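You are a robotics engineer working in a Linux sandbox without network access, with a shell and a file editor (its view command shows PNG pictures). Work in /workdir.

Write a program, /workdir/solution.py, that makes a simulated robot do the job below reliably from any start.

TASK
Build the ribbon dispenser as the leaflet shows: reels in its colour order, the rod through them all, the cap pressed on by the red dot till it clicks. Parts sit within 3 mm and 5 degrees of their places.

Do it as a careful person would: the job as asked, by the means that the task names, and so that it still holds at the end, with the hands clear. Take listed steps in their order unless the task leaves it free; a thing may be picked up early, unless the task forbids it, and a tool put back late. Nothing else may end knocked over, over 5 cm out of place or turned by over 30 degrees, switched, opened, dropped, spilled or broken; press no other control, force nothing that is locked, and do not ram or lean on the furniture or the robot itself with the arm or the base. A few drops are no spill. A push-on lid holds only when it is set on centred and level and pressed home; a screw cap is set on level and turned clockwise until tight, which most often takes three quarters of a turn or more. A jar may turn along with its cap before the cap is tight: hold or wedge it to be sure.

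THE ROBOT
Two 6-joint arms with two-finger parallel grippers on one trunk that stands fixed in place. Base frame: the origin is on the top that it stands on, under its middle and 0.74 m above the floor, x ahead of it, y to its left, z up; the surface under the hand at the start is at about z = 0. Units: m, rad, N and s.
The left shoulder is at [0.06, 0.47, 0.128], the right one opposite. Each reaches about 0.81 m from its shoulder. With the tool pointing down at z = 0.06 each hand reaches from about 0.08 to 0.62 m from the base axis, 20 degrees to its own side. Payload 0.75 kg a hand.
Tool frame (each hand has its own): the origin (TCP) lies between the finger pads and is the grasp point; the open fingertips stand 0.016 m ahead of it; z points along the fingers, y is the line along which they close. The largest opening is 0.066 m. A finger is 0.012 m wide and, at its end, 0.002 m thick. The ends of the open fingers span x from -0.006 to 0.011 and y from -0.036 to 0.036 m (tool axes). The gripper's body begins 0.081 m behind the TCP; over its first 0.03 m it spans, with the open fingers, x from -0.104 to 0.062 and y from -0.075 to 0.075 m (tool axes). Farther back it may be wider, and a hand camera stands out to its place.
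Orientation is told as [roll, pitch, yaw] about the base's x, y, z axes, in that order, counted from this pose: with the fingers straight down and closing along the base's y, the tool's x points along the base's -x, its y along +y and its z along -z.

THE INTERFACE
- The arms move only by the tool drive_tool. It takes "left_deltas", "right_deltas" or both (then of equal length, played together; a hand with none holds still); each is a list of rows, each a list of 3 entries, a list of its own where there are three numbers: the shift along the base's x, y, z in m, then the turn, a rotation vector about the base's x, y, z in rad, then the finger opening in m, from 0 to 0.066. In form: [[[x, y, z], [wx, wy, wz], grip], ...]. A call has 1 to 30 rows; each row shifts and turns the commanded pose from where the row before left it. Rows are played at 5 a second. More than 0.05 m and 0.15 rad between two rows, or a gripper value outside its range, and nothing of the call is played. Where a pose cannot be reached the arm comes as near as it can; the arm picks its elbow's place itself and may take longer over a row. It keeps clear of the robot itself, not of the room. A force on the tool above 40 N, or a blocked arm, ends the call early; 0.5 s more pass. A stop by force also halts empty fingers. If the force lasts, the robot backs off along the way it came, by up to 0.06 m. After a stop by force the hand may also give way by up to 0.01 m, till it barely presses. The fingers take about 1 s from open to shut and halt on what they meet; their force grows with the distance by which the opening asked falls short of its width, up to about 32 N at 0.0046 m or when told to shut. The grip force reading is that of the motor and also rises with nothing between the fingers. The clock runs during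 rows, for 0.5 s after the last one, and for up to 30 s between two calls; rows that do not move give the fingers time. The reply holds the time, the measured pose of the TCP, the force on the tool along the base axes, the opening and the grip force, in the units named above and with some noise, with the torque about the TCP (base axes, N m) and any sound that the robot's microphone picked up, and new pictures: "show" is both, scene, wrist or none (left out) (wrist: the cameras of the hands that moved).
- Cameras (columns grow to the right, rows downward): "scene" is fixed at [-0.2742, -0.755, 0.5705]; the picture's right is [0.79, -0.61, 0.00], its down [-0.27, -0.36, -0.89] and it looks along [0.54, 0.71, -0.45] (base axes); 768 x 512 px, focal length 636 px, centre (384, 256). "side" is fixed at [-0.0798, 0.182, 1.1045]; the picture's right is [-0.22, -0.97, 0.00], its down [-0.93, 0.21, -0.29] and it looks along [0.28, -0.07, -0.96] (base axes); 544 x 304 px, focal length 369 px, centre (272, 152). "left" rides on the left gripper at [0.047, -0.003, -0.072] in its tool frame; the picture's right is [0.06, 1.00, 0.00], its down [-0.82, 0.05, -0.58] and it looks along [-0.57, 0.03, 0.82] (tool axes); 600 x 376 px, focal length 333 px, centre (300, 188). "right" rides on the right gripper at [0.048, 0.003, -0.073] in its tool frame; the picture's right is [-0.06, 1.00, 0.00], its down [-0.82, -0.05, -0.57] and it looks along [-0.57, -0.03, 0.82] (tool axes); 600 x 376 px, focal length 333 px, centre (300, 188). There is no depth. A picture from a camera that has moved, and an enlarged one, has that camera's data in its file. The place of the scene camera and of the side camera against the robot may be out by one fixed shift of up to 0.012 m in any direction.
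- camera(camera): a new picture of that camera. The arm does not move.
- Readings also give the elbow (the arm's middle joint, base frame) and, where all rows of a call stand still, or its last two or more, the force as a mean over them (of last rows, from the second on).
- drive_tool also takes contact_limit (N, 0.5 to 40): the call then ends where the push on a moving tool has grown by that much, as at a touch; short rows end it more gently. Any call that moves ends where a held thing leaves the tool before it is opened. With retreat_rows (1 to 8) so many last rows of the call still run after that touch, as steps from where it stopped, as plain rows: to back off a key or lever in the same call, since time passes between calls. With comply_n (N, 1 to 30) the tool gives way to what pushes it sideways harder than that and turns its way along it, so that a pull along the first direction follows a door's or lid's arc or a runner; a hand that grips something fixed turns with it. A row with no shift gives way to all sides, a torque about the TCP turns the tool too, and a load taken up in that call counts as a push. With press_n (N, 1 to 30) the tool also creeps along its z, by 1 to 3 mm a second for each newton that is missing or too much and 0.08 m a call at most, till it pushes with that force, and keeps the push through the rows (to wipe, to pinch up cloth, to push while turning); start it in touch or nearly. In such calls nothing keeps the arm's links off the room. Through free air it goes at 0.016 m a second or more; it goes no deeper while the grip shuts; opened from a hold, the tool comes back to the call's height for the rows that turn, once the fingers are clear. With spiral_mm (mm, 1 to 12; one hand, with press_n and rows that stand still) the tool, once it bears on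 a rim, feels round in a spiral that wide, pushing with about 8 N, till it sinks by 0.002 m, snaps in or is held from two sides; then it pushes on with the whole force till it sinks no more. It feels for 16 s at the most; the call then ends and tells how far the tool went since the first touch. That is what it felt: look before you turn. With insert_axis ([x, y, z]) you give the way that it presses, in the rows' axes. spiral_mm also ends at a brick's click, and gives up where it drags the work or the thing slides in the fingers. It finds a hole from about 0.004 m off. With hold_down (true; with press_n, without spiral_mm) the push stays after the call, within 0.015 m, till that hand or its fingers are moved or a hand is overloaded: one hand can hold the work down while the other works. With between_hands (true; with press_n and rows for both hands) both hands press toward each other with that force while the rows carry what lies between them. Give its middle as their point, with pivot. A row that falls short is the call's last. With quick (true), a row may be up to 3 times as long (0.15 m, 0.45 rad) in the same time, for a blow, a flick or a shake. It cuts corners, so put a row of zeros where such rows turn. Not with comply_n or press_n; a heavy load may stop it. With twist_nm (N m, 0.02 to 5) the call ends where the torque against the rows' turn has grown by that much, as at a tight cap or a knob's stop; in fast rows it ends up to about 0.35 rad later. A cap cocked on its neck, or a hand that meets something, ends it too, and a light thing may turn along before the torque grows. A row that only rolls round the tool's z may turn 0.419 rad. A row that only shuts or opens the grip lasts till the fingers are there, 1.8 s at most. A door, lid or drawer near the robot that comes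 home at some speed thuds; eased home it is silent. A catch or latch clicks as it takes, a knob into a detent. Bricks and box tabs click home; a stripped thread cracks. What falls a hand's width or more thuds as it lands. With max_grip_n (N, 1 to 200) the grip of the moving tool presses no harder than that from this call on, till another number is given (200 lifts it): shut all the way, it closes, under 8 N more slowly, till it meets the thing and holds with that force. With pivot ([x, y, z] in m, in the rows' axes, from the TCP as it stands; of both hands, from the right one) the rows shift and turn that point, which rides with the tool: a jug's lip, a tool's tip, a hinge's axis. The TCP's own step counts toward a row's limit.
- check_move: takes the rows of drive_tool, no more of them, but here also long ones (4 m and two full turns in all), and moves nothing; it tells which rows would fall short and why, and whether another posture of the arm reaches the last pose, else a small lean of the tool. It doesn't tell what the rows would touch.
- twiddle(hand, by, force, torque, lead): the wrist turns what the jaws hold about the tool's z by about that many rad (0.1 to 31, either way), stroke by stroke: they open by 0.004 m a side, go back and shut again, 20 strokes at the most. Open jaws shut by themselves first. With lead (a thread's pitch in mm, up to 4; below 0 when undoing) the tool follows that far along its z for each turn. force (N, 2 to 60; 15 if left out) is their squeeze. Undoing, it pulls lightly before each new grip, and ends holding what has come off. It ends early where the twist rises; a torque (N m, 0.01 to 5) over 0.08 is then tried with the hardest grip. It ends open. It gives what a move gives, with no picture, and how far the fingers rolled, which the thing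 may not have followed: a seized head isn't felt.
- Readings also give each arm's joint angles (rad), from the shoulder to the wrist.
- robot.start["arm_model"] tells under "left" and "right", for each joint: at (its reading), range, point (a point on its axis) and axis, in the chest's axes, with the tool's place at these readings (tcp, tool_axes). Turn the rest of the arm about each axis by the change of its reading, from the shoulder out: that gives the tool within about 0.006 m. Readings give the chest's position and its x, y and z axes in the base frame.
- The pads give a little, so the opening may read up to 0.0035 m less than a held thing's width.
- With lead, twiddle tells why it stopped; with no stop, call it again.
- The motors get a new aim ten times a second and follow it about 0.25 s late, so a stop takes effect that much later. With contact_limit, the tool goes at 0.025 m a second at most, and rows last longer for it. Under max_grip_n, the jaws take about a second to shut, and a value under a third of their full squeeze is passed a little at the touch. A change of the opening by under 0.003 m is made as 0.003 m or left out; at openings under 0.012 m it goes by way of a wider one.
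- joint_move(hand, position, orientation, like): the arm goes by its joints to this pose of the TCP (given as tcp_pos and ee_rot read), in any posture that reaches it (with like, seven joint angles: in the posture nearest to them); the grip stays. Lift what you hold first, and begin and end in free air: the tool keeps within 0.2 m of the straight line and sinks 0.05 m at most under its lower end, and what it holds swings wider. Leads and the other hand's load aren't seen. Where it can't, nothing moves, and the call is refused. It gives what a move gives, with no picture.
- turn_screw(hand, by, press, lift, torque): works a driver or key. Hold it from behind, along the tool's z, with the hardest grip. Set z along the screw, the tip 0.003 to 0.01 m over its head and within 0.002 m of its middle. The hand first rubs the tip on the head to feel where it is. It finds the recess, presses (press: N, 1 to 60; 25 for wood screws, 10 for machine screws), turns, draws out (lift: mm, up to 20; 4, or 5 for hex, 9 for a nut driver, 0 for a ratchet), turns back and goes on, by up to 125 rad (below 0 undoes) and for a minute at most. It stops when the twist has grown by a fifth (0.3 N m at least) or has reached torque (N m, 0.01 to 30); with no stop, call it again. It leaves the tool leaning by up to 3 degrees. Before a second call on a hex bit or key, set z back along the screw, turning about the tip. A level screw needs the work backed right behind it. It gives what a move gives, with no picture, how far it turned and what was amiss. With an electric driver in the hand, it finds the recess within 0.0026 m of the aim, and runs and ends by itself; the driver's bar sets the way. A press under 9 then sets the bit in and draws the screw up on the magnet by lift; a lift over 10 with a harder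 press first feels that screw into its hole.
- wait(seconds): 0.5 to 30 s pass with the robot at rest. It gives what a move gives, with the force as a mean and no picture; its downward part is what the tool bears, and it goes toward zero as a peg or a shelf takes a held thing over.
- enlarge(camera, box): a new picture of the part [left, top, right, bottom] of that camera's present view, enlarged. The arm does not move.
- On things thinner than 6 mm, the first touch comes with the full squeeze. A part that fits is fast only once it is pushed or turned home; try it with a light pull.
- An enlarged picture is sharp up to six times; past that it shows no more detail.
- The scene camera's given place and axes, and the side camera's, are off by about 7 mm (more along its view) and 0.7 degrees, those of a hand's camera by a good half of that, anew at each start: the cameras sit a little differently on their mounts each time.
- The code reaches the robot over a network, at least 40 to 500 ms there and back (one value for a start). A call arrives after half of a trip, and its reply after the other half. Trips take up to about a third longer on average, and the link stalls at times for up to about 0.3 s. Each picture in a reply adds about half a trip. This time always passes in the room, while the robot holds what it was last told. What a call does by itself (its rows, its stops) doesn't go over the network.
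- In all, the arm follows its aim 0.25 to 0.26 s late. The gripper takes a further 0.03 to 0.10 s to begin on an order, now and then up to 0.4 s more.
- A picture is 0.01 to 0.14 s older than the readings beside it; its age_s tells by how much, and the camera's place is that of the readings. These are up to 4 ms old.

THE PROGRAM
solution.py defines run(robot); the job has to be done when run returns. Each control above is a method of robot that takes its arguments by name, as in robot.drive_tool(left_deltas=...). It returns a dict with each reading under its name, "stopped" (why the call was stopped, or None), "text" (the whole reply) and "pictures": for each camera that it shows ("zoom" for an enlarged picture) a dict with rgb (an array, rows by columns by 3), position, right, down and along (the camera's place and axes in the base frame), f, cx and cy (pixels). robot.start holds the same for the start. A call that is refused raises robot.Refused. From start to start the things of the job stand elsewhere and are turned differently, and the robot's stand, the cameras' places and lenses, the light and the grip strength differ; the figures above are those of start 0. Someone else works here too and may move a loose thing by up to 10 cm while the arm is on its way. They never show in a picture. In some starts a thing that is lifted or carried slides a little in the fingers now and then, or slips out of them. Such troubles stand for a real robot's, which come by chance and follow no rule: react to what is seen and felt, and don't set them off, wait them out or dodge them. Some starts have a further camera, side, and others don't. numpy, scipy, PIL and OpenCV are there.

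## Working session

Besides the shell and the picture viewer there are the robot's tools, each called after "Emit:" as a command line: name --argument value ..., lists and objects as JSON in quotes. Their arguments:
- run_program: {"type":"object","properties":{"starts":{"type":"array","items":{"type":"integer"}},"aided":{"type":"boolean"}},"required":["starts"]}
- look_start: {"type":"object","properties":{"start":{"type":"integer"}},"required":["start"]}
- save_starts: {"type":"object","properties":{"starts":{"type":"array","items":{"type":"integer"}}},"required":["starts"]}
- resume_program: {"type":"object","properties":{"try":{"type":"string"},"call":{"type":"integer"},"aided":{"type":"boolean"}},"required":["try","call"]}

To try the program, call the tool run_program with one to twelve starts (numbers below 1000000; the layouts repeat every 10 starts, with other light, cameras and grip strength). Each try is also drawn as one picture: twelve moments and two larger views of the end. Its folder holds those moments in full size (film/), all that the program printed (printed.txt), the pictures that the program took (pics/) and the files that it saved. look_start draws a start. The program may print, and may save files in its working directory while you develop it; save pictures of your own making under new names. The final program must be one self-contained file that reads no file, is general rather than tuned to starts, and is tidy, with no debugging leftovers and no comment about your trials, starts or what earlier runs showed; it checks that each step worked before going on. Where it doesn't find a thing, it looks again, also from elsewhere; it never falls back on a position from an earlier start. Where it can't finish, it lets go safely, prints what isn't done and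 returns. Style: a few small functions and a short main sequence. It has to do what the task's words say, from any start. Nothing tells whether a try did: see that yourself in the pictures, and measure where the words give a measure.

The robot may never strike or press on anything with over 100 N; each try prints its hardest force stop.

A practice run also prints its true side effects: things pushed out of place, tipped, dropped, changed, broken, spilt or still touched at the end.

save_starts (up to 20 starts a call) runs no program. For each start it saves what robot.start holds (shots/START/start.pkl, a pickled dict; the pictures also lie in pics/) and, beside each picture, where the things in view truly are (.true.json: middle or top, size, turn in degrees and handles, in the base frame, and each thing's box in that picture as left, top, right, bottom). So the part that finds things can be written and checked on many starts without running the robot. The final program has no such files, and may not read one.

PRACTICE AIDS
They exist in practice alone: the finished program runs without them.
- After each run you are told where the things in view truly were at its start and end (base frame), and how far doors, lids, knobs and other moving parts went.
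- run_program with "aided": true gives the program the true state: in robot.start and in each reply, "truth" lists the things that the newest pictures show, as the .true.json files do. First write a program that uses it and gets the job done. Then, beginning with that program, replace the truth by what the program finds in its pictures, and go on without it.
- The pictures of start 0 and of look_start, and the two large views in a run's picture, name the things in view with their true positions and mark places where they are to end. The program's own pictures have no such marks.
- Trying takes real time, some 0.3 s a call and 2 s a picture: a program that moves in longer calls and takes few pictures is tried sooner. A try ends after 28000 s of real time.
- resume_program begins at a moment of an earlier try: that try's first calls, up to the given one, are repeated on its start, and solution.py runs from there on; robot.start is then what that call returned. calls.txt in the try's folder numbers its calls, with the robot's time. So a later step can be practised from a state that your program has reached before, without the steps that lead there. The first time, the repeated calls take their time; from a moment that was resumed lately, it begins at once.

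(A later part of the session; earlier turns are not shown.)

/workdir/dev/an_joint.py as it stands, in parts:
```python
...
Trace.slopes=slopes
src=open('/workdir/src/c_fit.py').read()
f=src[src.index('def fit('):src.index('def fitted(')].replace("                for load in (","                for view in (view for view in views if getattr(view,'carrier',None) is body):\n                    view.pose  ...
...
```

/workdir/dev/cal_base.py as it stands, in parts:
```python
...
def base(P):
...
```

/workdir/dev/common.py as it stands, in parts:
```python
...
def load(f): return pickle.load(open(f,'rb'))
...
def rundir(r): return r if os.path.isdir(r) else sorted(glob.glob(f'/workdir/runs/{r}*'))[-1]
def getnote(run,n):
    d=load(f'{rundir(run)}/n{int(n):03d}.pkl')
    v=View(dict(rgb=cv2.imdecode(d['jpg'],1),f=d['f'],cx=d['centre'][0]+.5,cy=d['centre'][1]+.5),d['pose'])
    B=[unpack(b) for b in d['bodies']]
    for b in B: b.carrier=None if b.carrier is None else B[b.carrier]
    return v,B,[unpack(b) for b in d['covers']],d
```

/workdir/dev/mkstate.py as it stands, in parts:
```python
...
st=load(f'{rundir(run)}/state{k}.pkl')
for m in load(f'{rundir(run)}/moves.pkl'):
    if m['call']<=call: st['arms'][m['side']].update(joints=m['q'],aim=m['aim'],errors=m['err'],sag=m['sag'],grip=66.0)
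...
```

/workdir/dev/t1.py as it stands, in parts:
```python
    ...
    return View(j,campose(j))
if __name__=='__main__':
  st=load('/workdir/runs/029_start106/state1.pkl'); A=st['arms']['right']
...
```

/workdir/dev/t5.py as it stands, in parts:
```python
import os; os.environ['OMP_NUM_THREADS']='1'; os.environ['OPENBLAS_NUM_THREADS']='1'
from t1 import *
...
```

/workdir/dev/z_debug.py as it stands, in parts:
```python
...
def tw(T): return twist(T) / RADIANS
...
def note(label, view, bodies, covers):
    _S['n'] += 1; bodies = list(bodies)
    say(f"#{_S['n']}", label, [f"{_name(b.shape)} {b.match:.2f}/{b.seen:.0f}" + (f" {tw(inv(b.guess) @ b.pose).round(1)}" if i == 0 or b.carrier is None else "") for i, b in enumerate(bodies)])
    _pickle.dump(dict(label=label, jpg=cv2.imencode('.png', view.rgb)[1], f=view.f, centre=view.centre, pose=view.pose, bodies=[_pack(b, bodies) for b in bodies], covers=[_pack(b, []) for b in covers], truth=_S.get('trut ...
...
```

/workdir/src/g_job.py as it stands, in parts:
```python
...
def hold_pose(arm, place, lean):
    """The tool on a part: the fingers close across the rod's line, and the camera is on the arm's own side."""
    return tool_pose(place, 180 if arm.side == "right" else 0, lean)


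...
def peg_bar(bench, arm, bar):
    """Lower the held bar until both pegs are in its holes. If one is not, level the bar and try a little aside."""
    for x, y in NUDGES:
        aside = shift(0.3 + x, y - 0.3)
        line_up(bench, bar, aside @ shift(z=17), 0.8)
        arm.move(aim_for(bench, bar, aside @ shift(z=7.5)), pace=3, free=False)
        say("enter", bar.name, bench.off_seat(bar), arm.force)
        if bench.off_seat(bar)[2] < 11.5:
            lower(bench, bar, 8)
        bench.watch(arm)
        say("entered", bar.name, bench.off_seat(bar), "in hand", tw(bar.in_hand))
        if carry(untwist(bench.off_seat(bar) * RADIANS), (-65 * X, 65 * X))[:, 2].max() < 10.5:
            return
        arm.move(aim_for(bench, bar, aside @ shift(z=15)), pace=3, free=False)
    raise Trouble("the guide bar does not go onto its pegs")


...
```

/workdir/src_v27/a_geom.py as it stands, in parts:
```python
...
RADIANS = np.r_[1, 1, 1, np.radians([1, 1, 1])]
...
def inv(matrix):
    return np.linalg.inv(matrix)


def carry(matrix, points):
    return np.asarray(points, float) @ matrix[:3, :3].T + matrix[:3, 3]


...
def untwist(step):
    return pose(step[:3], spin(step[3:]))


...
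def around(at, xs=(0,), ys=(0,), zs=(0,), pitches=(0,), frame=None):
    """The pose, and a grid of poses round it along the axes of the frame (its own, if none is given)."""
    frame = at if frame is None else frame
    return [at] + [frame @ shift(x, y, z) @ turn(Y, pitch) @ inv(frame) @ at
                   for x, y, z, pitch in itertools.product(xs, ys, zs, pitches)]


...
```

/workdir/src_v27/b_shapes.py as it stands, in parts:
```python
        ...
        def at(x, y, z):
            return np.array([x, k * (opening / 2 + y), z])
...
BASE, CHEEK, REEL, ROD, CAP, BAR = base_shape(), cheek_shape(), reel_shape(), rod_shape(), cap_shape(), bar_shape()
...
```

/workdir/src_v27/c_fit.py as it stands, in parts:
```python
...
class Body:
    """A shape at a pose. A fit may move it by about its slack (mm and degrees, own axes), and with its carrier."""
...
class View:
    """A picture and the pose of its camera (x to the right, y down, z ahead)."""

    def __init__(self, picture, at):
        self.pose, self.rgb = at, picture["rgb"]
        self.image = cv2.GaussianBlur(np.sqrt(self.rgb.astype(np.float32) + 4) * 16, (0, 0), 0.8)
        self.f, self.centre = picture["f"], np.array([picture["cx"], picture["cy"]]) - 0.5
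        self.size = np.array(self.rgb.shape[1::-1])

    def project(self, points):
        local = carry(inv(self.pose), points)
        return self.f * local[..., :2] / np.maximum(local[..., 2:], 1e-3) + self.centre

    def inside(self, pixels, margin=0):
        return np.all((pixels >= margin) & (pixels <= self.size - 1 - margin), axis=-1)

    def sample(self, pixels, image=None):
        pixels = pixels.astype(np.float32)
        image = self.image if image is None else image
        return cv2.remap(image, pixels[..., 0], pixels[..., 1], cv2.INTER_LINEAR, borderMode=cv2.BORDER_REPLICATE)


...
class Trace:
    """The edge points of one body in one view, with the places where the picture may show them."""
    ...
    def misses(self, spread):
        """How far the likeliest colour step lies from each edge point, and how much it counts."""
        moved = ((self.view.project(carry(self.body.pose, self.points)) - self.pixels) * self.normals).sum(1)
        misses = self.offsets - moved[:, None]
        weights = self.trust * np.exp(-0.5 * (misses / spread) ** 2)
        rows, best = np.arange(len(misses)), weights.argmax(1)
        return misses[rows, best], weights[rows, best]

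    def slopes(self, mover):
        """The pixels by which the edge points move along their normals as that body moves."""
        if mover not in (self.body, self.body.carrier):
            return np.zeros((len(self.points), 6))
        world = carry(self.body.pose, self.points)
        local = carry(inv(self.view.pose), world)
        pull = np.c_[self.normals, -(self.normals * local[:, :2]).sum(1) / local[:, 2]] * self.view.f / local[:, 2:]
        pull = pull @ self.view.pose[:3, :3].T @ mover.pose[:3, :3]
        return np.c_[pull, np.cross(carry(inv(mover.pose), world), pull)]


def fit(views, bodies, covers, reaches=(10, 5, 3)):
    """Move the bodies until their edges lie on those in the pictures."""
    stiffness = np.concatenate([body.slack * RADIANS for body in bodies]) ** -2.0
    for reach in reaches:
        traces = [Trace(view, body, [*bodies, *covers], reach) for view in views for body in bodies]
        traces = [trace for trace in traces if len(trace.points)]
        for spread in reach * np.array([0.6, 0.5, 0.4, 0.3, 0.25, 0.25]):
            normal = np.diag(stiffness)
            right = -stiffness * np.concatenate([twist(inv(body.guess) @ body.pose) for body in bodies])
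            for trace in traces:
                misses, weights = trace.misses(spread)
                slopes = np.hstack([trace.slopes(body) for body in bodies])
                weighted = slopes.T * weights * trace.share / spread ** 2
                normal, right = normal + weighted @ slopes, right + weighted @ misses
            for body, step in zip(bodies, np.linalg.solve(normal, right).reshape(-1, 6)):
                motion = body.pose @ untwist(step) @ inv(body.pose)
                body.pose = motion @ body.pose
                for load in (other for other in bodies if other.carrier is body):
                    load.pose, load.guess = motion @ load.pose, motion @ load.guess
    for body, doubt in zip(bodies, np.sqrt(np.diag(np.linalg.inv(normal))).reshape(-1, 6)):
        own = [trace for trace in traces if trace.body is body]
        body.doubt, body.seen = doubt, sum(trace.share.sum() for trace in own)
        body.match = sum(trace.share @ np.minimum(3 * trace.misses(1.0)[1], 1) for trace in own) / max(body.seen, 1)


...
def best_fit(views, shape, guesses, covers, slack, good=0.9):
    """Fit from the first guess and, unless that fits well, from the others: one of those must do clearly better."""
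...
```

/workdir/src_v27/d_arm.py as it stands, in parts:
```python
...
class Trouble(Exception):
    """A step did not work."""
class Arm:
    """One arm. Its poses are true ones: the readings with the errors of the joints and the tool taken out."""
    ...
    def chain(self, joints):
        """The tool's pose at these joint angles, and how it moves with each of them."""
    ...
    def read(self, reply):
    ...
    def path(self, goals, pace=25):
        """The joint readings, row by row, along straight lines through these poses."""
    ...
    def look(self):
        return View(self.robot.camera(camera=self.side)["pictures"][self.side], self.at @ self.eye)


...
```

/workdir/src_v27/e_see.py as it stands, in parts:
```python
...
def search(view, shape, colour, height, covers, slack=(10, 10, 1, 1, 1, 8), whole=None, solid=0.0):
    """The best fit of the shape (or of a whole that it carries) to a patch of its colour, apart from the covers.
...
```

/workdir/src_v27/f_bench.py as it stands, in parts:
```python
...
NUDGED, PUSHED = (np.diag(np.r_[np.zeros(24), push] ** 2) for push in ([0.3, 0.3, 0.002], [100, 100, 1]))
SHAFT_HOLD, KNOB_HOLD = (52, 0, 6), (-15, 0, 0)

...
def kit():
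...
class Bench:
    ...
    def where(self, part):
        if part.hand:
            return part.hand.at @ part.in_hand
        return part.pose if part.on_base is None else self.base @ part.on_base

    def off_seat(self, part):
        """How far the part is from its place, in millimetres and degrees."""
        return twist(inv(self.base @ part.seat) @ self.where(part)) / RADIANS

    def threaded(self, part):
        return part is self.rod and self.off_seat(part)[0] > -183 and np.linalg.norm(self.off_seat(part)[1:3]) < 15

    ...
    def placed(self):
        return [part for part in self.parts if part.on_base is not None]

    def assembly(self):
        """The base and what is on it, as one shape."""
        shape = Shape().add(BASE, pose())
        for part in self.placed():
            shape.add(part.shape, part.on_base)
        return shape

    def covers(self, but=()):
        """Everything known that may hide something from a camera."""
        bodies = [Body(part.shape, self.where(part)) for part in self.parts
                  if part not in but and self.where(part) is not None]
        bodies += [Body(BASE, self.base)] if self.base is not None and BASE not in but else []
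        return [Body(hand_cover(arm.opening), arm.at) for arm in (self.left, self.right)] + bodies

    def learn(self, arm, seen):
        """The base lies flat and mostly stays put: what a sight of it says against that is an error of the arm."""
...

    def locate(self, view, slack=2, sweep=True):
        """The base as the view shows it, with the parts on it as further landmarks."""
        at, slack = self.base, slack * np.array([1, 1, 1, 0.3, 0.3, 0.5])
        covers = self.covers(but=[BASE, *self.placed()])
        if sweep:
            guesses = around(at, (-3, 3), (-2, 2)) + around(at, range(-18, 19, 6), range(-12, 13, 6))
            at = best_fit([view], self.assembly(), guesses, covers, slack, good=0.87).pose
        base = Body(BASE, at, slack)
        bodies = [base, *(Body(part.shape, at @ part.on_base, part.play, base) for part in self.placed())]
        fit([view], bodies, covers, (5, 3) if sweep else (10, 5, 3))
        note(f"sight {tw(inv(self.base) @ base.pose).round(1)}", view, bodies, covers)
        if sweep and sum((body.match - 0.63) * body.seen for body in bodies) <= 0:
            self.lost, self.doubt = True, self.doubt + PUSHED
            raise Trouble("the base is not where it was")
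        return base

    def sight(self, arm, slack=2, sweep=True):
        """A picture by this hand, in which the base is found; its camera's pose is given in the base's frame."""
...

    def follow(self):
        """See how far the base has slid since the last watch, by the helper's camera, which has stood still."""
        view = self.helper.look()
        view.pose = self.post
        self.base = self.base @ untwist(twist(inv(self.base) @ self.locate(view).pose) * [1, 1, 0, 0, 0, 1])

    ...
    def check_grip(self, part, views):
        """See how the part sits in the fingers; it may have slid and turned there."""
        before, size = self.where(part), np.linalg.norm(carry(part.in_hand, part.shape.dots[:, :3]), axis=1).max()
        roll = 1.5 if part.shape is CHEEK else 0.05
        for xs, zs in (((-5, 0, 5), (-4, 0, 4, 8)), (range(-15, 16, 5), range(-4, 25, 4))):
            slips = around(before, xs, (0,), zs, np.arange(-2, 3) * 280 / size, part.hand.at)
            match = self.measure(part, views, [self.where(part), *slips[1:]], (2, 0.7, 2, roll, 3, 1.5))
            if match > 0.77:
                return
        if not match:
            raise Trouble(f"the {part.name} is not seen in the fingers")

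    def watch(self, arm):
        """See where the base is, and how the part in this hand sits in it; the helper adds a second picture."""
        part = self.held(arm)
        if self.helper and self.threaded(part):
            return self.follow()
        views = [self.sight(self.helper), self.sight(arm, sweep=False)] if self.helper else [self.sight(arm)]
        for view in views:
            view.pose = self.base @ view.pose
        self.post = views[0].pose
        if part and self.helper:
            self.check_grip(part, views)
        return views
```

View /workdir/dev/m1.png

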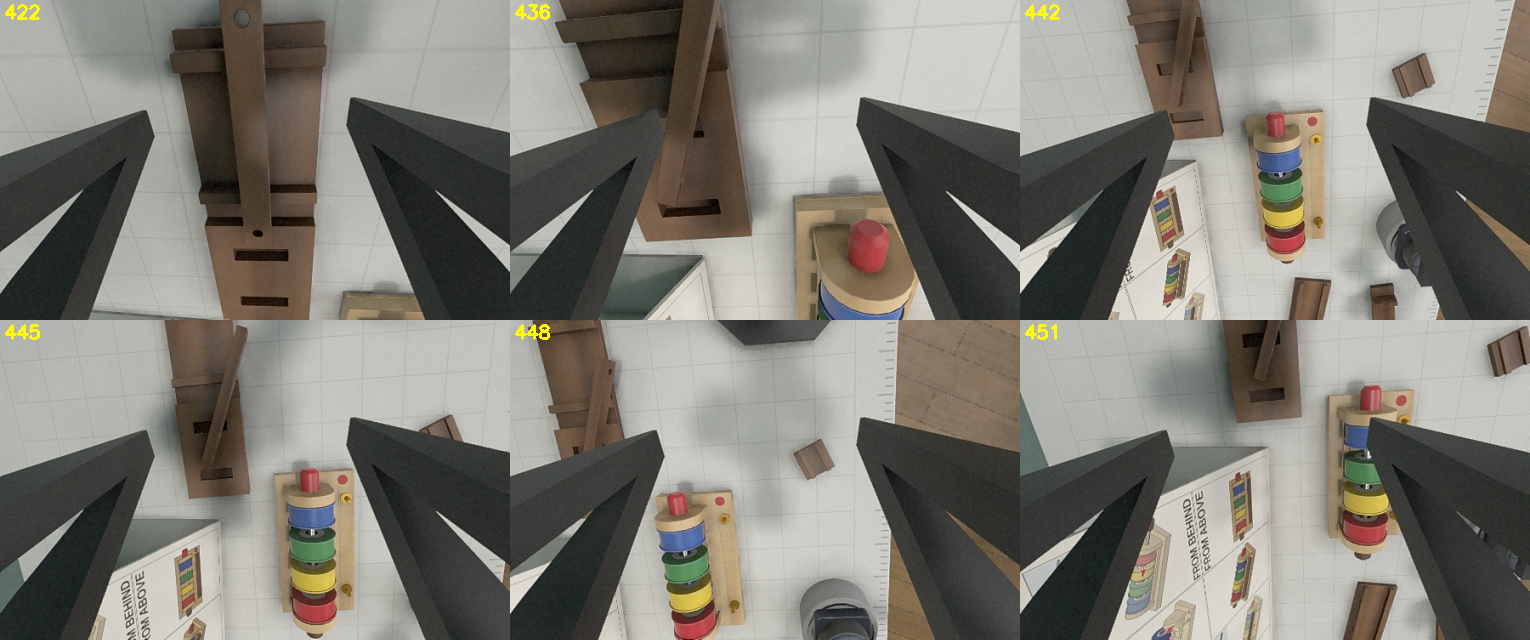

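```bash
cd /workdir; python3 - <<'E'
f='/workdir/src/c_fit.py'; s=open(f).read()
def rep(a,b):
    global s
    assert a in s, a; s=s.replace(a,b)
rep('''    """A picture and the pose of its camera (x to the right, y down, z ahead)."""

    def __init__(self, picture, at):
        self.pose, self.rgb = at, picture["rgb"]
''','''    """A picture and the pose of its camera (x to the right, y down, z ahead). A fit moves it with its carrier."""

    def __init__(self, picture, at):
        self.pose, self.rgb, self.carrier = at, picture["rgb"], None
''')
rep('''        if mover not in (self.body, self.body.carrier):
            return np.zeros((len(self.points), 6))
''','''        sense = (mover in (self.body, self.body.carrier)) - (mover is self.view.carrier)
        if not sense:
            return np.zeros((len(self.points), 6))
''')
rep("        return np.c_[pull, np.cross(carry(inv(mover.pose), world), pull)]","        return sense * np.c_[pull, np.cross(carry(inv(mover.pose), world), pull)]")
rep('''                    load.pose, load.guess = motion @ load.pose, motion @ load.guess
''','''                    load.pose, load.guess = motion @ load.pose, motion @ load.guess
                for rider in (view for view in views if view.carrier is body):
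                    rider.pose = motion @ rider.pose
''')
open(f,'w').write(s)
E
cat > dev/t_joint.py <<'E'
import os; os.environ['OMP_NUM_THREADS']=os.environ['OPENBLAS_NUM_THREADS']='1'
from common import *
import re, copy, multiprocessing as mp
cv2.setNumThreads(1)
def say(*a): pass
def rebuild(st):
    b=Bench.__new__(Bench); arms={None:None}
    for side in ('left','right'):
        a=Arm.__new__(Arm); a.__dict__.update(copy.deepcopy(st['arms'][side])); arms[side]=a
    b.left,b.right=arms['left'],arms['right']
    b.cheeks,b.reels,b.rod,b.cap,b.bar=kit(); b.parts=[*b.cheeks,*b.reels,b.rod,b.cap,b.bar]
    for p,d in zip(b.parts,st['parts']): p.__dict__.update(d); p.hand=arms[d['hand']]
    b.__dict__.update(copy.deepcopy(st['bench'])); b.helper=b.left
    return b
def joint(self, arm, pre, reaches, slack=2):
    part=self.held(arm)
    aside=self.sight(self.helper)
    if pre=='own':
        view=self.sight(arm,sweep=False); view.pose=self.base@view.pose
    else: view=arm.look()
    aside.pose=self.base@aside.pose
    self.check_grip(part,[view] if pre=='alone' else [aside,view])
    aside.carrier=base=Body(BASE,self.base,slack*np.array([1,1,1,.3,.3,.5]))
    held=Body(part.shape,self.where(part),(2,.7,2,.05,3,1.5))
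    bodies=[base,held,*(Body(p.shape,self.where(p),p.play,base) for p in self.placed())]
    fit([aside,view],bodies,self.covers(but=[BASE,part,*self.placed()]),reaches)
    part.in_hand=inv(arm.at)@held.pose
    rel=[inv(base.pose)@v.pose for v in (aside,view)]
    self.learn(arm,base)
    for v,r in zip((aside,view),rel): v.pose=self.base@r
    return [aside,view]
VAR={'now':lambda b:b.watch(b.right),'own+j':lambda b:joint(b,b.right,'own',(10,5,3)),'both+j':lambda b:joint(b,b.right,'both',(10,5,3)),'alone+j':lambda b:joint(b,b.right,'alone',(16,10,5,3))}
def replay(job):
    run,var=job; st=load(f'{rundir(run)}/state9.pkl'); moves=load(f'{rundir(run)}/moves.pkl'); b=rebuild(st)
    L=open(f'{rundir(run)}/log.txt').read().split('STEP 9')[-1].splitlines(); out=[]; sights=[]; err0=b.right.errors.copy()
    for l in L:
        if m:=re.search(r'\] hold \((.*)\) (\S+) ',l): hold=hold_pose(b.right,eval(m.group(1)),float(m.group(2))); b.bar.hand=None; b.bar.pose=None; held=False
        if re.search(r'\] grip ',l): b.bar.hand=b.right; b.bar.in_hand=inv(hold); held=True
        if 'TROUBLE' in l or 'let go' in l: held=False
        if m:=re.search(r'\[c(\d+) .*#(\d+) sight',l): sights=(sights+[(int(m.group(1)),int(m.group(2)))])[-2:]
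        if re.search(r'#\d+ measure guide bar',l) and len(sights)==2 and b.bar.hand:
            v,B,C,d=getnote(run,sights[1][1])
            hc=[c for c in C if c.name=='?']; 
            if not any(c.name=='BAR' for c in C) or np.ptp(np.vstack(hc[1].shape.corners[1::2])[:,1])>90: sights=[]; continue
            for arm,(c,n) in zip((b.left,b.right),sights):
                arm.joints=[mv for mv in moves if mv['side']==arm.side and mv['call']<=c][-1]['q']; arm.opening=66 if arm is b.left else 17
                v=getnote(run,n)[0]
                arm.look=(lambda v,arm:lambda:View(dict(rgb=v.rgb,f=v.f,cx=v.centre[0]+.5,cy=v.centre[1]+.5),arm.at@arm.eye))(v,arm)
            try: views=VAR[var](b)
            except Trouble as t: out.append(None); sights=[]; continue
            a=b.right; raw=a.chain(a.joints+err0[:6])[0]@untwist(err0[6:])@inv(a.at)@b.base@b.bar.seat
            ends=carry(untwist(b.off_seat(b.bar)*RADIANS),(-65*X,65*X))-[-65*X,65*X]
            hb=Body(BAR,b.where(b.bar)); t=Trace(views[0],hb,[hb,*b.covers(but=[b.bar])],3); mm,w=t.misses(0.5)
            out.append((sights[1][0],carry(raw,(-65*X,65*X)),ends,t.share@np.minimum(2*w,1)/t.share.sum())); sights=[]
    return out
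if __name__=='__main__':
    runs=sys.argv[1].split(','); jobs=[(r,v) for r in runs for v in VAR]
    res=dict(zip(jobs,mp.Pool(os.cpu_count()).map(replay,jobs,1))); pickle.dump(res,open('/tmp/joint.pkl','wb'))
    for r in runs:
        line=r[:14].ljust(14)
        for v in VAR:
            o=[x for x in res[r,v] if x and x[2][:,2].max()<25]; P=np.array([x[1] for x in o])
            line+=f' | {v} n{len(o)} sd {P.std(0).mean(0).round(1)} h{np.mean([x[3] for x in o]):.2f}' if o else ' | -'
        print(line)
E
nproc; cd dev; time timeout 560 python3 t_joint.py 061_start9707,060_start9707,059_start9505,059_start9707,051_start7000,052_start7606,053_start7707,055_start7303 2>&1 | tail -20
```

```text
2
   learn left [-2.56  1.76 -2.95  0.55  0.15  0.61] chi 19.684198109861132
   learn right [-0.79  0.4  -1.32  0.11  0.78 -0.27] chi 9.669384409892487
   learn right [-0.12 -0.52 -0.75 -1.02  0.8  -0.31] chi 13.796687610968808
   learn left [-1.5   1.67 -3.35 -0.28  0.26  0.58] chi 18.25055417316007
   learn right [-0.23  1.52 -0.6  -0.36  0.08  1.  ] chi 10.907943992851786
   learn right [-0.1   0.8  -0.39 -0.68  0.03  0.55] chi 6.200551934966501
   learn left [-1.17  0.36 -2.92  0.49  0.1   0.11] chi 11.12385130819118
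   learn right [ 1.45 -0.29 -3.17  0.21 -0.25 -0.45] chi 12.394964602387002
   learn right [ 0.48 -0.91 -0.95 -0.79  0.57 -0.56] chi 13.15772392930961
   learn left [-1.02  1.05 -3.17 -0.07  0.17  0.28] chi 14.162952434754757
   learn right [ 0.25 -0.13 -4.35 -0.63 -0.1   0.07] chi 19.63398699758934
   learn right [ 1.19 -1.36 -3.04 -2.25 -0.28 -0.23] chi 40.78508984197234
   learn right [ 1.19 -1.36 -3.04 -2.25 -0.28 -0.23] chi 36.349322185439924
   learn left [-1.33  0.23 -2.6   0.11  0.17  0.46] chi 10.486588997632964
   learn right [-1.06  0.02 -2.13 -0.04  1.23 -0.3 ] chi 23.683391456889662
   learn right [ 0.   -0.63 -1.29 -0.79  0.9  -0.32] chi 17.901014979622204
   learn left [-0.47  0.98 -2.75  0.34  0.11  0.55] chi 11.29367960530176
   learn right [ 0.93  0.33 -3.99  0.34 -0.15  0.11] chi 20.909249654236376
   learn right [ 1.13 -0.72 -0.78 -0.53  0.7  -0.41] chi 12.348226480222342
   learn
real	9m20.011s
user	0m0.328s
sys	0m0.072s
```

```bash
cd /workdir/dev; pkill -f t_joint; python3 - <<'E'
s=open('t_joint.py').read()
s=s.replace("def say(*a): pass\n","import common; common.say=lambda *a:None; common.best_fit.__defaults__=(0.78,)\n")
open('t_joint.py','w').write(s)
E
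time timeout 500 python3 t_joint.py 061_start9707,060_start9707,059_start9505,059_start9707,051_start7000,052_start7606,053_start7707,055_start7303 2>&1 | tail -12
```

```text
real	8m20.019s
user	0m0.414s
sys	0m0.058s
```

```bash
cd /workdir/dev; pkill -f t_joint; uptime; cat > /tmp/one.py <<'E'
import sys; sys.path.insert(0,'/workdir/dev')
from t_joint import *
import time,cProfile,pstats
t=time.time(); pr=cProfile.Profile(); pr.enable(); o=replay(('060_start9707','both+j')); pr.disable(); print(len(o),time.time()-t)
pstats.Stats(pr).sort_stats('cumtime').print_stats(12)
E
timeout 200 python3 /tmp/one.py 2>&1 | grep -v '^$' | cut -c1-130 | head -22
```

```text
 15:37:35 up 1 day,  5:49,  0 users,  load average: 1.77, 1.95, 1.93
5 5.170403242111206
         1538252 function calls (1538034 primitive calls) in 5.170 seconds
   Ordered by: cumulative time
   List reduced from 354 to 12 due to restriction <12>
   ncalls  tottime  percall  cumtime  percall filename:lineno(function)
        1    0.001    0.001    5.170    5.170 /workdir/dev/t_joint.py:33(replay)
        5    0.000    0.000    5.020    1.004 /workdir/dev/t_joint.py:32(<lambda>)
        5    0.000    0.000    5.020    1.004 /workdir/dev/t_joint.py:15(joint)
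       20    0.113    0.006    4.875    0.244 /workdir/src/c_fit.py:94(fit)
      440    0.006    0.000    4.044    0.009 /workdir/src/c_fit.py:65(__init__)
      440    0.051    0.000    3.774    0.009 /workdir/src/c_fit.py:35(visible_edges)
      440    2.296    0.005    3.591    0.008 /workdir/src/a_geom.py:133(hidden)
        5    0.000    0.000    2.107    0.421 /workdir/src/f_bench.py:132(sight)
        5    0.000    0.000    2.093    0.419 /workdir/src/f_bench.py:116(locate)
       10    0.000    0.000    1.353    0.135 /workdir/src/c_fit.py:131(best_fit)
       10    0.000    0.000    1.353    0.135 /workdir/src/c_fit.py:121(fitted)
    51524    1.275    0.000    1.275    0.000 {method 'reduce' of 'numpy.ufunc' objects}
```

```bash
cd /workdir/dev; python3 - <<'E'
s=open('t_joint.py').read()
s=s.replace("common.best_fit.__defaults__=(0.78,)","_bf=common.best_fit; common.best_fit=lambda v,s,g,c,sl,good=0:_bf(v,s,g,c,sl,0.7)")
i=s.index("if __name__")
s=s[:i]+'''if __name__=='__main__':
    for r in sys.argv[1].split(','):
        line=r[:13].ljust(13)
        for v in (sys.argv[2].split(',') if len(sys.argv)>2 else VAR):
            res=replay((r,v)); pickle.dump(res,open(f'/tmp/j_{r}_{v}.pkl','wb'))
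            o=[x for x in res if x and x[2][:,2].max()<25]; P=np.array([x[1] for x in o])
            line+=f' | {v} n{len(o)} sd {P.std(0).mean(0).round(1)} h{np.mean([x[3] for x in o]):.2f}' if o else ' | -'
        print(line,flush=True)
'''
open('t_joint.py','w').write(s)
E
(timeout 400 python3 t_joint.py 061_start9707 > /tmp/j1.txt 2>&1 &) ; timeout 400 python3 t_joint.py 060_start9707,059_start9505,059_start9707,051_start7000,052_start7606,053_start7707,055_start7303 2>&1 | tail; cat /tmp/j1.txt | tail -5
```

```text
060_start9707 | now n4 sd [0.4 0.4 0.5] h0.73 | own+j n4 sd [0.4 0.3 0.5] h0.77 | both+j n4 sd [0.4 0.2 0.5] h0.76 | alone+j n4 sd [0.7 0.1 0.6] h0.76
059_start9505 | now n12 sd [0.1 0.7 1.4] h0.54 | own+j n12 sd [0.4 0.7 1.5] h0.75 | both+j n12 sd [0.4 0.5 1.3] h0.79 | alone+j n12 sd [0.2 0.4 1. ] h0.77
059_start9707 | now n2 sd [0.6 0.4 0.5] h0.63 | own+j n2 sd [0.5 0.  0.5] h0.73 | both+j n2 sd [0.5 0.  0.5] h0.73 | alone+j n2 sd [0.5 0.1 0.5] h0.73
061_start9707 | now n27 sd [1.1 1.1 1.5] h0.58 | own+j n27 sd [0.9 1.4 0.9] h0.69 | both+j n27 sd [1.1 0.5 0.9] h0.75 | alone+j n27 sd [1.  0.8 1. ] h0.75
```

```bash
cd /workdir/dev; pkill -f t_joint; python3 - <<'E'
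import pickle,numpy as np
np.set_printoptions(precision=1,suppress=True,linewidth=200,sign=' ',floatmode='fixed')
for r in ('061_start9707','059_start9505'):
    a,b=[pickle.load(open(f'/tmp/j_{r}_{v}.pkl','rb')) for v in ('now','both+j')]
    for x,y in list(zip(a,b))[:15]:
        if x and y: print(x[0],'now',x[2][0],x[2][1,1:],f'{x[3]:.2f}','| joint',y[2][0],y[2][1,1:],f'{y[3]:.2f}','raw x',(y[1].mean(0)-b[1][1].mean(0)))
E
sed -n '/STEP 9/,$p' ../runs/059_start9505/log.txt | grep -E "entered|TROUBLE|placed" | cut -c1-100
```

```text
479 now [-1.4 -1.9 43.8] [-2.2 44.8] 0.84 | joint [-1.6 -1.9 43.6] [-1.9 44.6] 0.82 raw x [-0.0 -0.3  0.6]
485 now [ 1.2 -2.4 17.3] [-1.3 16.7] 0.27 | joint [ 0.1 -1.0 17.6] [-0.9 17.7] 0.78 raw x [ 0.0  0.0  0.0]
491 now [ 1.4 -1.1 18.0] [-0.8 18.1] 0.61 | joint [-0.3  0.4 17.3] [-2.1 18.7] 0.72 raw x [ 0.8  0.2 -1.0]
497 now [-1.4  1.7 15.6] [-1.2 16.3] 0.70 | joint [-1.9  1.6 15.5] [-1.1 16.9] 0.75 raw x [ 0.7  0.5 -0.4]
500 now [-2.5  1.1 15.3] [-1.0 15.6] 0.59 | joint [-3.2  1.1 14.6] [-1.1 15.7] 0.75 raw x [ 1.2  0.6 -1.3]
504 now [ 0.4 -0.4 17.3] [-0.9 16.7] 0.51 | joint [-0.9 -0.2 17.1] [-1.1 17.9] 0.67 raw x [ 2.3  0.7 -1.7]
507 now [-0.1 -0.9 16.6] [-0.5 17.3] 0.47 | joint [-1.2 -0.8 15.6] [-0.6 16.6] 0.64 raw x [ 2.4  1.9 -2.3]
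513 now [ 0.9 -1.3 17.0] [-0.8 17.9] 0.66 | joint [-0.4 -0.7 16.1] [-1.0 16.8] 0.65 raw x [ 2.9  1.6 -2.3]
516 now [ 0.4 -1.0 16.8] [-1.0 17.1] 0.57 | joint [-2.3 -0.0 15.9] [  0.0  16.3] 0.71 raw x [ 3.1  1.1 -2.4]
523 now [-1.7  1.7 15.9] [-1.1 17.7] 0.50 | joint [-2.1 -0.2 16.5] [  0.2  18.3] 0.63 raw x [ 3.6  2.3 -2.9]
527 now [ 1.4 -2.8 18.8] [-0.3 18.9] 0.55 | joint [-1.8 -1.7 17.3] [  1.3  16.7] 0.76 raw x [ 2.7  0.8 -1.9]
537 now [-3.6  2.3 14.0] [  3.5  12.3] 0.67 | joint [-4.1  2.5 14.4] [  2.3  14.3] 0.77 raw x [ 0.8  0.3 -0.3]
540 now [-2.8  2.5 14.0] [  3.2  12.7] 0.70 | joint [-3.7  2.6 13.9] [  3.4  13.2] 0.81 raw x [-0.0  0.2  0.3]
551 now [ 0.0 -0.3 18.9] [-0.6 18.5] 0.51 | joint [-1.4  0.0 18.9] [-0.5 19.5] 0.75 raw x [ 1.4  0.6 -1.2]
558 now [ 0.3 -0.8 18.8] [-0.5 18.1] 0.58 | joint [-1.1  0.1 17.2] [  0.1  17.8] 0.76 raw x [ 2.4  0.5 -1.8]
456 now [ 0.5 -3.9 41.8] [-4.0 47.9] 0.76 | joint [-0.9 -3.7 40.0] [-4.1 48.0] 0.90 raw x [-0.2 -0.8 -0.2]
462 now [ 0.9 -0.4 17.3] [-0.8 17.8] 0.51 | joint [-1.3 -0.0 16.1] [-0.2 16.5] 0.86 raw x [ 0.0  0.0  0.0]
465 now [  0.9   0.1  18.5] [  0.0  17.7] 0.50 | joint [  0.1   0.4  18.6] [  0.0  17.3] 0.49 raw x [-0.5  1.5 -4.5]
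476 now [-0.2 -0.6 16.3] [-0.7 16.1] 0.58 | joint [-3.4 -0.2 14.8] [-0.4 14.8] 0.83 raw x [ 0.6 -0.2 -1.5]
479 now [ 0.3 -0.7 16.9] [-0.7 17.3] 0.48 | joint [-3.4 -0.1 15.1] [-0.2 15.8] 0.71 raw x [ 0.8  0.1 -2.0]
484 now [ 0.5 -0.2 16.2] [-0.7 16.0] 0.57 | joint [-2.9  0.3 14.6] [-0.1 14.3] 0.80 raw x [ 0.5 -0.4 -0.8]
487 now [ 0.9 -0.3 16.7] [-0.5 16.4] 0.53 | joint [-2.9  0.6 14.4] [-0.6 14.7] 0.89 raw x [ 0.6 -0.4 -1.0]
495 now [-0.5 -0.4 17.0] [-0.4 16.3] 0.55 | joint [-4.0  0.2 15.5] [-0.0 14.7] 0.82 raw x [ 0.7 -0.2 -1.2]
498 now [-0.1 -0.3 17.3] [-0.4 17.6] 0.45 | joint [-4.1  0.4 15.4] [  0.2  15.8] 0.64 raw x [ 0.8  0.0 -1.9]
503 now [-0.2 -0.0 18.7] [-0.1 18.4] 0.45 | joint [-4.2  1.3 14.5] [-0.2 15.6] 0.80 raw x [ 0.6 -0.0 -1.6]
513 now [-2.3  2.3 14.8] [  2.2  12.7] 0.72 | joint [-4.0  2.4 14.1] [  2.3  13.1] 0.92 raw x [ 0.1 -0.3  0.4]
523 now [  0.8   0.0  19.6] [-0.2 19.6] 0.56 | joint [-2.0  0.5 18.3] [  0.4  17.8] 0.84 raw x [ 0.4 -0.5 -0.4]
526 now [ 2.5 -0.8  7.6] [-1.0  6.3] 0.61 | joint [-0.3 -0.6  6.4] [-0.7  5.2] 0.89 raw x [ 0.3 -0.5 -0.3]
[c465 t858 p73] entered guide bar [ 0.87  0.05 17.99 -0.6   0.4  -0.05] in hand [-40.37  -0.19  12.8
[c479 t879 p74] entered guide bar [ 0.23 -0.69 17.06  0.86 -0.17 -0.02] in hand [-40.38  -0.18  12.7
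[c487 t890 p76] entered guide bar [ 0.88 -0.41 16.47  0.3   0.16 -0.06] in hand [-40.38  -0.25  13.1
[c498 t906 p78] entered guide bar [-0.11 -0.34 17.41  0.18 -0.11 -0.03] in hand [-40.35  -0.2   12.6
[c526 t949 p81] entered guide bar [ 2.44 -0.93  6.97 -0.07  0.58 -0.13] in hand [-40.38  -0.12  11.9
[c532 t958 p82] placed guide bar 0.98 [ 0.69 -0.87  0.22  0.69  0.15  0.03]
```

```bash
cd /workdir; python3 - <<'E'
f='/workdir/src/f_bench.py'; s=open(f).read()
def between(a,b,new):
    global s
    i=s.index(a); j=s.index(b,i); s=s[:i]+new+s[j:]
def rep(a,b):
    global s
    assert a in s, a; s=s.replace(a,b)
between("    def locate(self","    def follow(self",'''    def landmarks(self, at, slack):
        """The base at this pose, and the parts that it carries."""
        base = Body(BASE, at, slack * BASE_SLACK)
        return [base, *(Body(part.shape, at @ part.on_base, part.play, base) for part in self.placed())]

    def locate(self, view, slack=2):
        """The base as the view shows it."""
        covers = self.covers(but=[BASE, *self.placed()])
        guesses = around(self.base, (-3, 3), (-2, 2)) + around(self.base, range(-18, 19, 6), range(-12, 13, 6))
        whole = best_fit([view], self.assembly(), guesses, covers, slack * BASE_SLACK, good=0.87)
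        bodies = self.landmarks(whole.pose, slack)
        fit([view], bodies, covers, (5, 3))
        note(f"sight {tw(inv(self.base) @ bodies[0].pose).round(1)}", view, bodies, covers)
        if sum((body.match - 0.63) * body.seen for body in bodies) <= 0:
            self.lost, self.doubt = True, self.doubt + PUSHED
            raise Trouble("the base is not where it was")
        return bodies[0]

    def sight(self, arm, slack=2, aside=None):
        """See by this hand how its part sits in it, and where the base is. Gives the pictures that were used."""
        views, part = [arm.look()], self.held(arm)
        if part and not self.threaded(part):
            self.check_grip(part, views)
        views += [aside] if aside else []
        base = self.triangulate(part, *views) if aside else self.locate(views[0], slack)
        self.learn(arm, base)
        for view in views:
            view.pose = self.base @ inv(base.pose) @ view.pose
        return views

    def triangulate(self, part, view, aside):
        """Locate the base from a view that shows little of it, by way of the held part, which the helper sees too."""
        bodies = self.landmarks(self.base, 2) + ([Body(part.shape, self.where(part), GRIP_SLACK)] if part else [])
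        aside.carrier, covers = bodies[0], self.covers(but=[BASE, part, *self.placed()])
        fit([view, aside], bodies, covers)
        for view in (view, aside): note(f"joint {tw(inv(self.base) @ bodies[0].pose).round(1)}", view, bodies, covers)
        if part:
            part.in_hand = inv(part.hand.at) @ bodies[-1].pose
        return bodies[0]

''')
between("    def watch(self","\n\n# ----" if "\n\n# ----" in s[s.index("    def watch(self"):] else "        return views\n",'''    def watch(self, arm):
        """See where the base is, and how the part in this hand sits in it; the helper adds a second picture."""
        if self.helper and self.threaded(self.held(arm)):
            return self.follow()
        views = self.sight(arm, aside=self.sight(self.helper)[0] if self.helper else None)
        self.post = views[-1].pose
''')
rep('''        roll = 1.5 if part.shape is CHEEK else 0.05
''','''        slack = GRIP_SLACK + 1.45 * (part.shape is CHEEK) * np.eye(6)[3]
''')
rep("(2, 0.7, 2, roll, 3, 1.5))","slack)")
rep("SHAFT_HOLD, KNOB_HOLD =","BASE_SLACK, GRIP_SLACK = np.array([[1, 1, 1, 0.3, 0.3, 0.5], [2, 0.7, 2, 0.05, 3, 1.5]])\nSHAFT_HOLD, KNOB_HOLD =")
open(f,'w').write(s)
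E
sed -n '/    def follow/,$p' src/f_bench.py; grep -n "sight(\|\.post\b" src/g_job.py; sed -i 's/aside = shift(0.3 + x, y - 0.3)/aside = shift(x, y - 0.2)/' src/g_job.py; dev/build.sh; rm dev/resume/*; cp runs/061_start9707/state9.pkl dev/resume/9707.pkl; cp runs/059_start9505/state9.pkl dev/resume/9505.pkl; grep "STEP 9" runs/061_start9707/log.txt runs/059_start9505/log.txt
```

```text
    def follow(self):
        """See how far the base has slid since the last watch, by the helper's camera, which has stood still."""
        view = self.helper.look()
        view.pose = self.post
        self.base = self.base @ untwist(twist(inv(self.base) @ self.locate(view).pose) * [1, 1, 0, 0, 0, 1])

    def measure(self, part, views, guesses, slack):
        """Fit a part that is in a hand or on the base to the pictures. Tells how well they show it, 0 if not."""
        body = best_fit(views, part.shape, guesses, self.covers(but=[part]), slack)
        for view in views: note(f"measure {part.name} {tw(inv(guesses[0]) @ body.pose).round(1)}", view, [body], self.covers(but=[part]))
        shown = body.match > 0.65 and body.seen > 20
        if shown and part.hand:
            part.in_hand = inv(part.hand.at) @ body.pose
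        elif shown:
            part.on_base = inv(self.base) @ body.pose
        return shown * body.match

    def check_grip(self, part, views):
        """See how the part sits in the fingers; it may have slid and turned there."""
        before, size = self.where(part), np.linalg.norm(carry(part.in_hand, part.shape.dots[:, :3]), axis=1).max()
        slack = GRIP_SLACK + 1.45 * (part.shape is CHEEK) * np.eye(6)[3]
        for xs, zs in (((-5, 0, 5), (-4, 0, 4, 8)), (range(-15, 16, 5), range(-4, 25, 4))):
            slips = around(before, xs, (0,), zs, np.arange(-2, 3) * 280 / size, part.hand.at)
            match = self.measure(part, views, [self.where(part), *slips[1:]], slack)
            if match > 0.77:
                return
        if not match:
            raise Trouble(f"the {part.name} is not seen in the fingers")

    def watch(self, arm):
        """See where the base is, and how the part in this hand sits in it; the helper adds a second picture."""
        if self.helper and self.threaded(self.held(arm)):
            return self.follow()
        views = self.sight(arm, aside=self.sight(self.helper)[0] if self.helper else None)
        self.post = views[-1].pose
        return views
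83:                bench.sight(arm, slack=5)
1512 solution.py
runs/061_start9707/log.txt:[c454 t766 p18] STEP 9 call 454
runs/059_start9505/log.txt:[c430 t786 p65] STEP 9 call 430
```

Emit:
resume_program --try "061_start9707" --call 454

```text
start 9707: the program ran to its end; ended at 867 s after 47 calls; force stops 1, the hardest at 40 N; side effects: none; picture: runs/063_start9707/film.png
truly, at the start (base frame, m): dispenser base middle [0.204, -0.039, 0.018], turned -83.0 degrees; dispenser cheek middle [0.232, -0.254, 0.043], turned -81.0 degrees; dispenser cheek middle [0.242, -0.313, 0.043], turned -81.0 degrees; red satin reel middle [0.233, 0.2, 0.038], turned -88.0 degrees; yellow satin reel middle [0.228, 0.32, 0.038], turned -88.0 degrees; green satin reel middle [0.235, 0.14, 0.038], turned -88.0 degrees; blue satin reel middle [0.23, 0.26, 0.038], turned -88.0 degrees; guide bar middle [0.258, -0.412, 0.024], turned -81.0 degrees; reel rod middle [0.085, 0.222, 0.024], turned -1.0 degrees; red rod cap middle [0.144, -0.329, 0.02], turned 101.0 degrees; leaflet middle [0.447, 0.036, 0.133], turned -97.0 degrees; reel cradle middle [0.231, 0.23, 0.008], turned -88.0 degrees; rod rest middle [0.086, 0.218, 0.012], turned -91.0 degrees; orange overlock cone middle [0.53, 0.405, 0.051], turned -90.0 degrees; parts board middle [0.247, -0.348, 0.009], turned -81.0 degrees; cap rest middle [0.144, -0.329, 0.006], turned -79.0 degrees
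truly, at the end (base frame, m): dispenser base middle [0.204, -0.044, 0.018], turned -83.0 degrees; dispenser cheek middle [0.223, -0.122, 0.042], turned -83.0 degrees; dispenser cheek middle [0.204, 0.036, 0.042], turned -83.0 degrees; red satin reel middle [0.207, 0.015, 0.048], turned -83.0 degrees; yellow satin reel middle [0.211, -0.024, 0.048], turned -84.0 degrees; green satin reel middle [0.216, -0.063, 0.048], turned -83.0 degrees; blue satin reel middle [0.22, -0.102, 0.048], turned -83.0 degrees; guide bar middle [0.164, -0.049, 0.027], turned -83.0 degrees; reel rod middle [0.213, -0.038, 0.048], turned 7.0 degrees; red rod cap middle [0.225, -0.142, 0.048], turned 7.0 degrees; parts board middle [0.248, -0.347, 0.009], turned -81.0 degrees; cap rest middle [0.146, -0.317, 0.006], turned -92.0 degrees; reel cradle middle [0.229, 0.23, 0.008], turned -88.0 degrees; orange overlock cone middle [0.53, 0.405, 0.051], turned -90.0 degrees; rod rest middle [0.086, 0.218, 0.012], turned -91.0 degrees; teal overlock cone middle [0.55, 0.48, 0.051], turned -90.0 degrees
Done.
```

Emit:
resume_program --try "059_start9505" --call 430

```text
start 9505: the program ran to its end; ended at 912 s after 65 calls; force stops 0; side effects: none; picture: runs/064_start9505/film.png
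truly, at the start (base frame, m): dispenser base middle [0.202, -0.045, 0.018], turned -58.0 degrees; dispenser cheek middle [0.326, -0.224, 0.043], turned -118.0 degrees; dispenser cheek middle [0.298, -0.277, 0.043], turned -118.0 degrees; red satin reel middle [0.223, 0.182, 0.038], turned -76.0 degrees; yellow satin reel middle [0.194, 0.298, 0.038], turned -76.0 degrees; green satin reel middle [0.238, 0.124, 0.038], turned -76.0 degrees; blue satin reel middle [0.208, 0.24, 0.038], turned -76.0 degrees; guide bar middle [0.251, -0.365, 0.024], turned -118.0 degrees; reel rod middle [0.024, 0.224, 0.024], turned -23.0 degrees; red rod cap middle [0.015, -0.286, 0.02], turned 94.0 degrees; leaflet middle [0.464, 0.063, 0.133], turned -95.0 degrees; reel cradle middle [0.216, 0.211, 0.008], turned -76.0 degrees; parts board middle [0.281, -0.307, 0.009], turned -118.0 degrees; rod rest middle [0.023, 0.22, 0.012], turned -113.0 degrees; orange overlock cone middle [0.53, 0.405, 0.051], turned -90.0 degrees
truly, at the end (base frame, m): dispenser base middle [0.204, -0.048, 0.018], turned -57.0 degrees; dispenser cheek middle [0.256, -0.11, 0.042], turned -57.0 degrees; dispenser cheek middle [0.168, 0.023, 0.042], turned -57.0 degrees; red satin reel middle [0.18, 0.006, 0.048], turned -57.0 degrees; yellow satin reel middle [0.202, -0.027, 0.048], turned -57.0 degrees; green satin reel middle [0.224, -0.06, 0.048], turned -57.0 degrees; blue satin reel middle [0.245, -0.093, 0.048], turned -57.0 degrees; guide bar middle [0.171, -0.07, 0.027], turned -57.0 degrees; reel rod middle [0.209, -0.038, 0.048], turned 33.0 degrees; red rod cap middle [0.267, -0.126, 0.048], turned 34.0 degrees; parts board middle [0.281, -0.307, 0.009], turned -118.0 degrees; reel cradle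 middle [0.212, 0.211, 0.008], turned -76.0 degrees; orange overlock cone middle [0.53, 0.405, 0.051], turned -90.0 degrees; teal overlock cone middle [0.55, 0.48, 0.051], turned -90.0 degrees; cap rest middle [0.016, -0.286, 0.006], turned -86.0 degrees; rod rest middle [0.022, 0.22, 0.012], turned -113.0 degrees
Done.
```

```bash
cd /workdir; ls; cat dev/build.sh; wc -l src/*.py solution.py; ls runs | tail -20; ls dev/resume
```

```text
dev
pics
runs
shots
solution.py
solution_final_v26.py
solution_final_v27.py
src
src_v14
src_v18
src_v19
src_v20
src_v21
src_v22
src_v23
src_v24
src_v25
src_v26
src_v27
start0
#!/bin/bash
cd /workdir; cat src/[a-y]_*.py > solution.py
if [ "$1" != final ]; then cat dev/z_debug.py >> solution.py
else sed -i -E '/^\s*((for view in views|if [^:]*): )?(say|note)\(/d' solution.py; grep -nE '\b(say|note|tw)\(' solution.py; fi
python3 -c "import ast;ast.parse(open('solution.py').read())" && wc -l solution.py
   146 src/a_geom.py
    88 src/b_shapes.py
   153 src/c_fit.py
   152 src/d_arm.py
    82 src/e_see.py
   192 src/f_bench.py
   604 src/g_job.py
  1512 solution.py
  2929 total
058_start9808
058_start9909
059_start9505
059_start9707
060_start9707
061_start9707
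062_start10007
062_start10100
062_start10211
062_start10322
062_start10433
062_start10544
062_start10655
062_start10766
062_start10877
062_start10988
062_start11099
062_start11117
063_start9707
064_start9505
9505.pkl
9707.pkl
```

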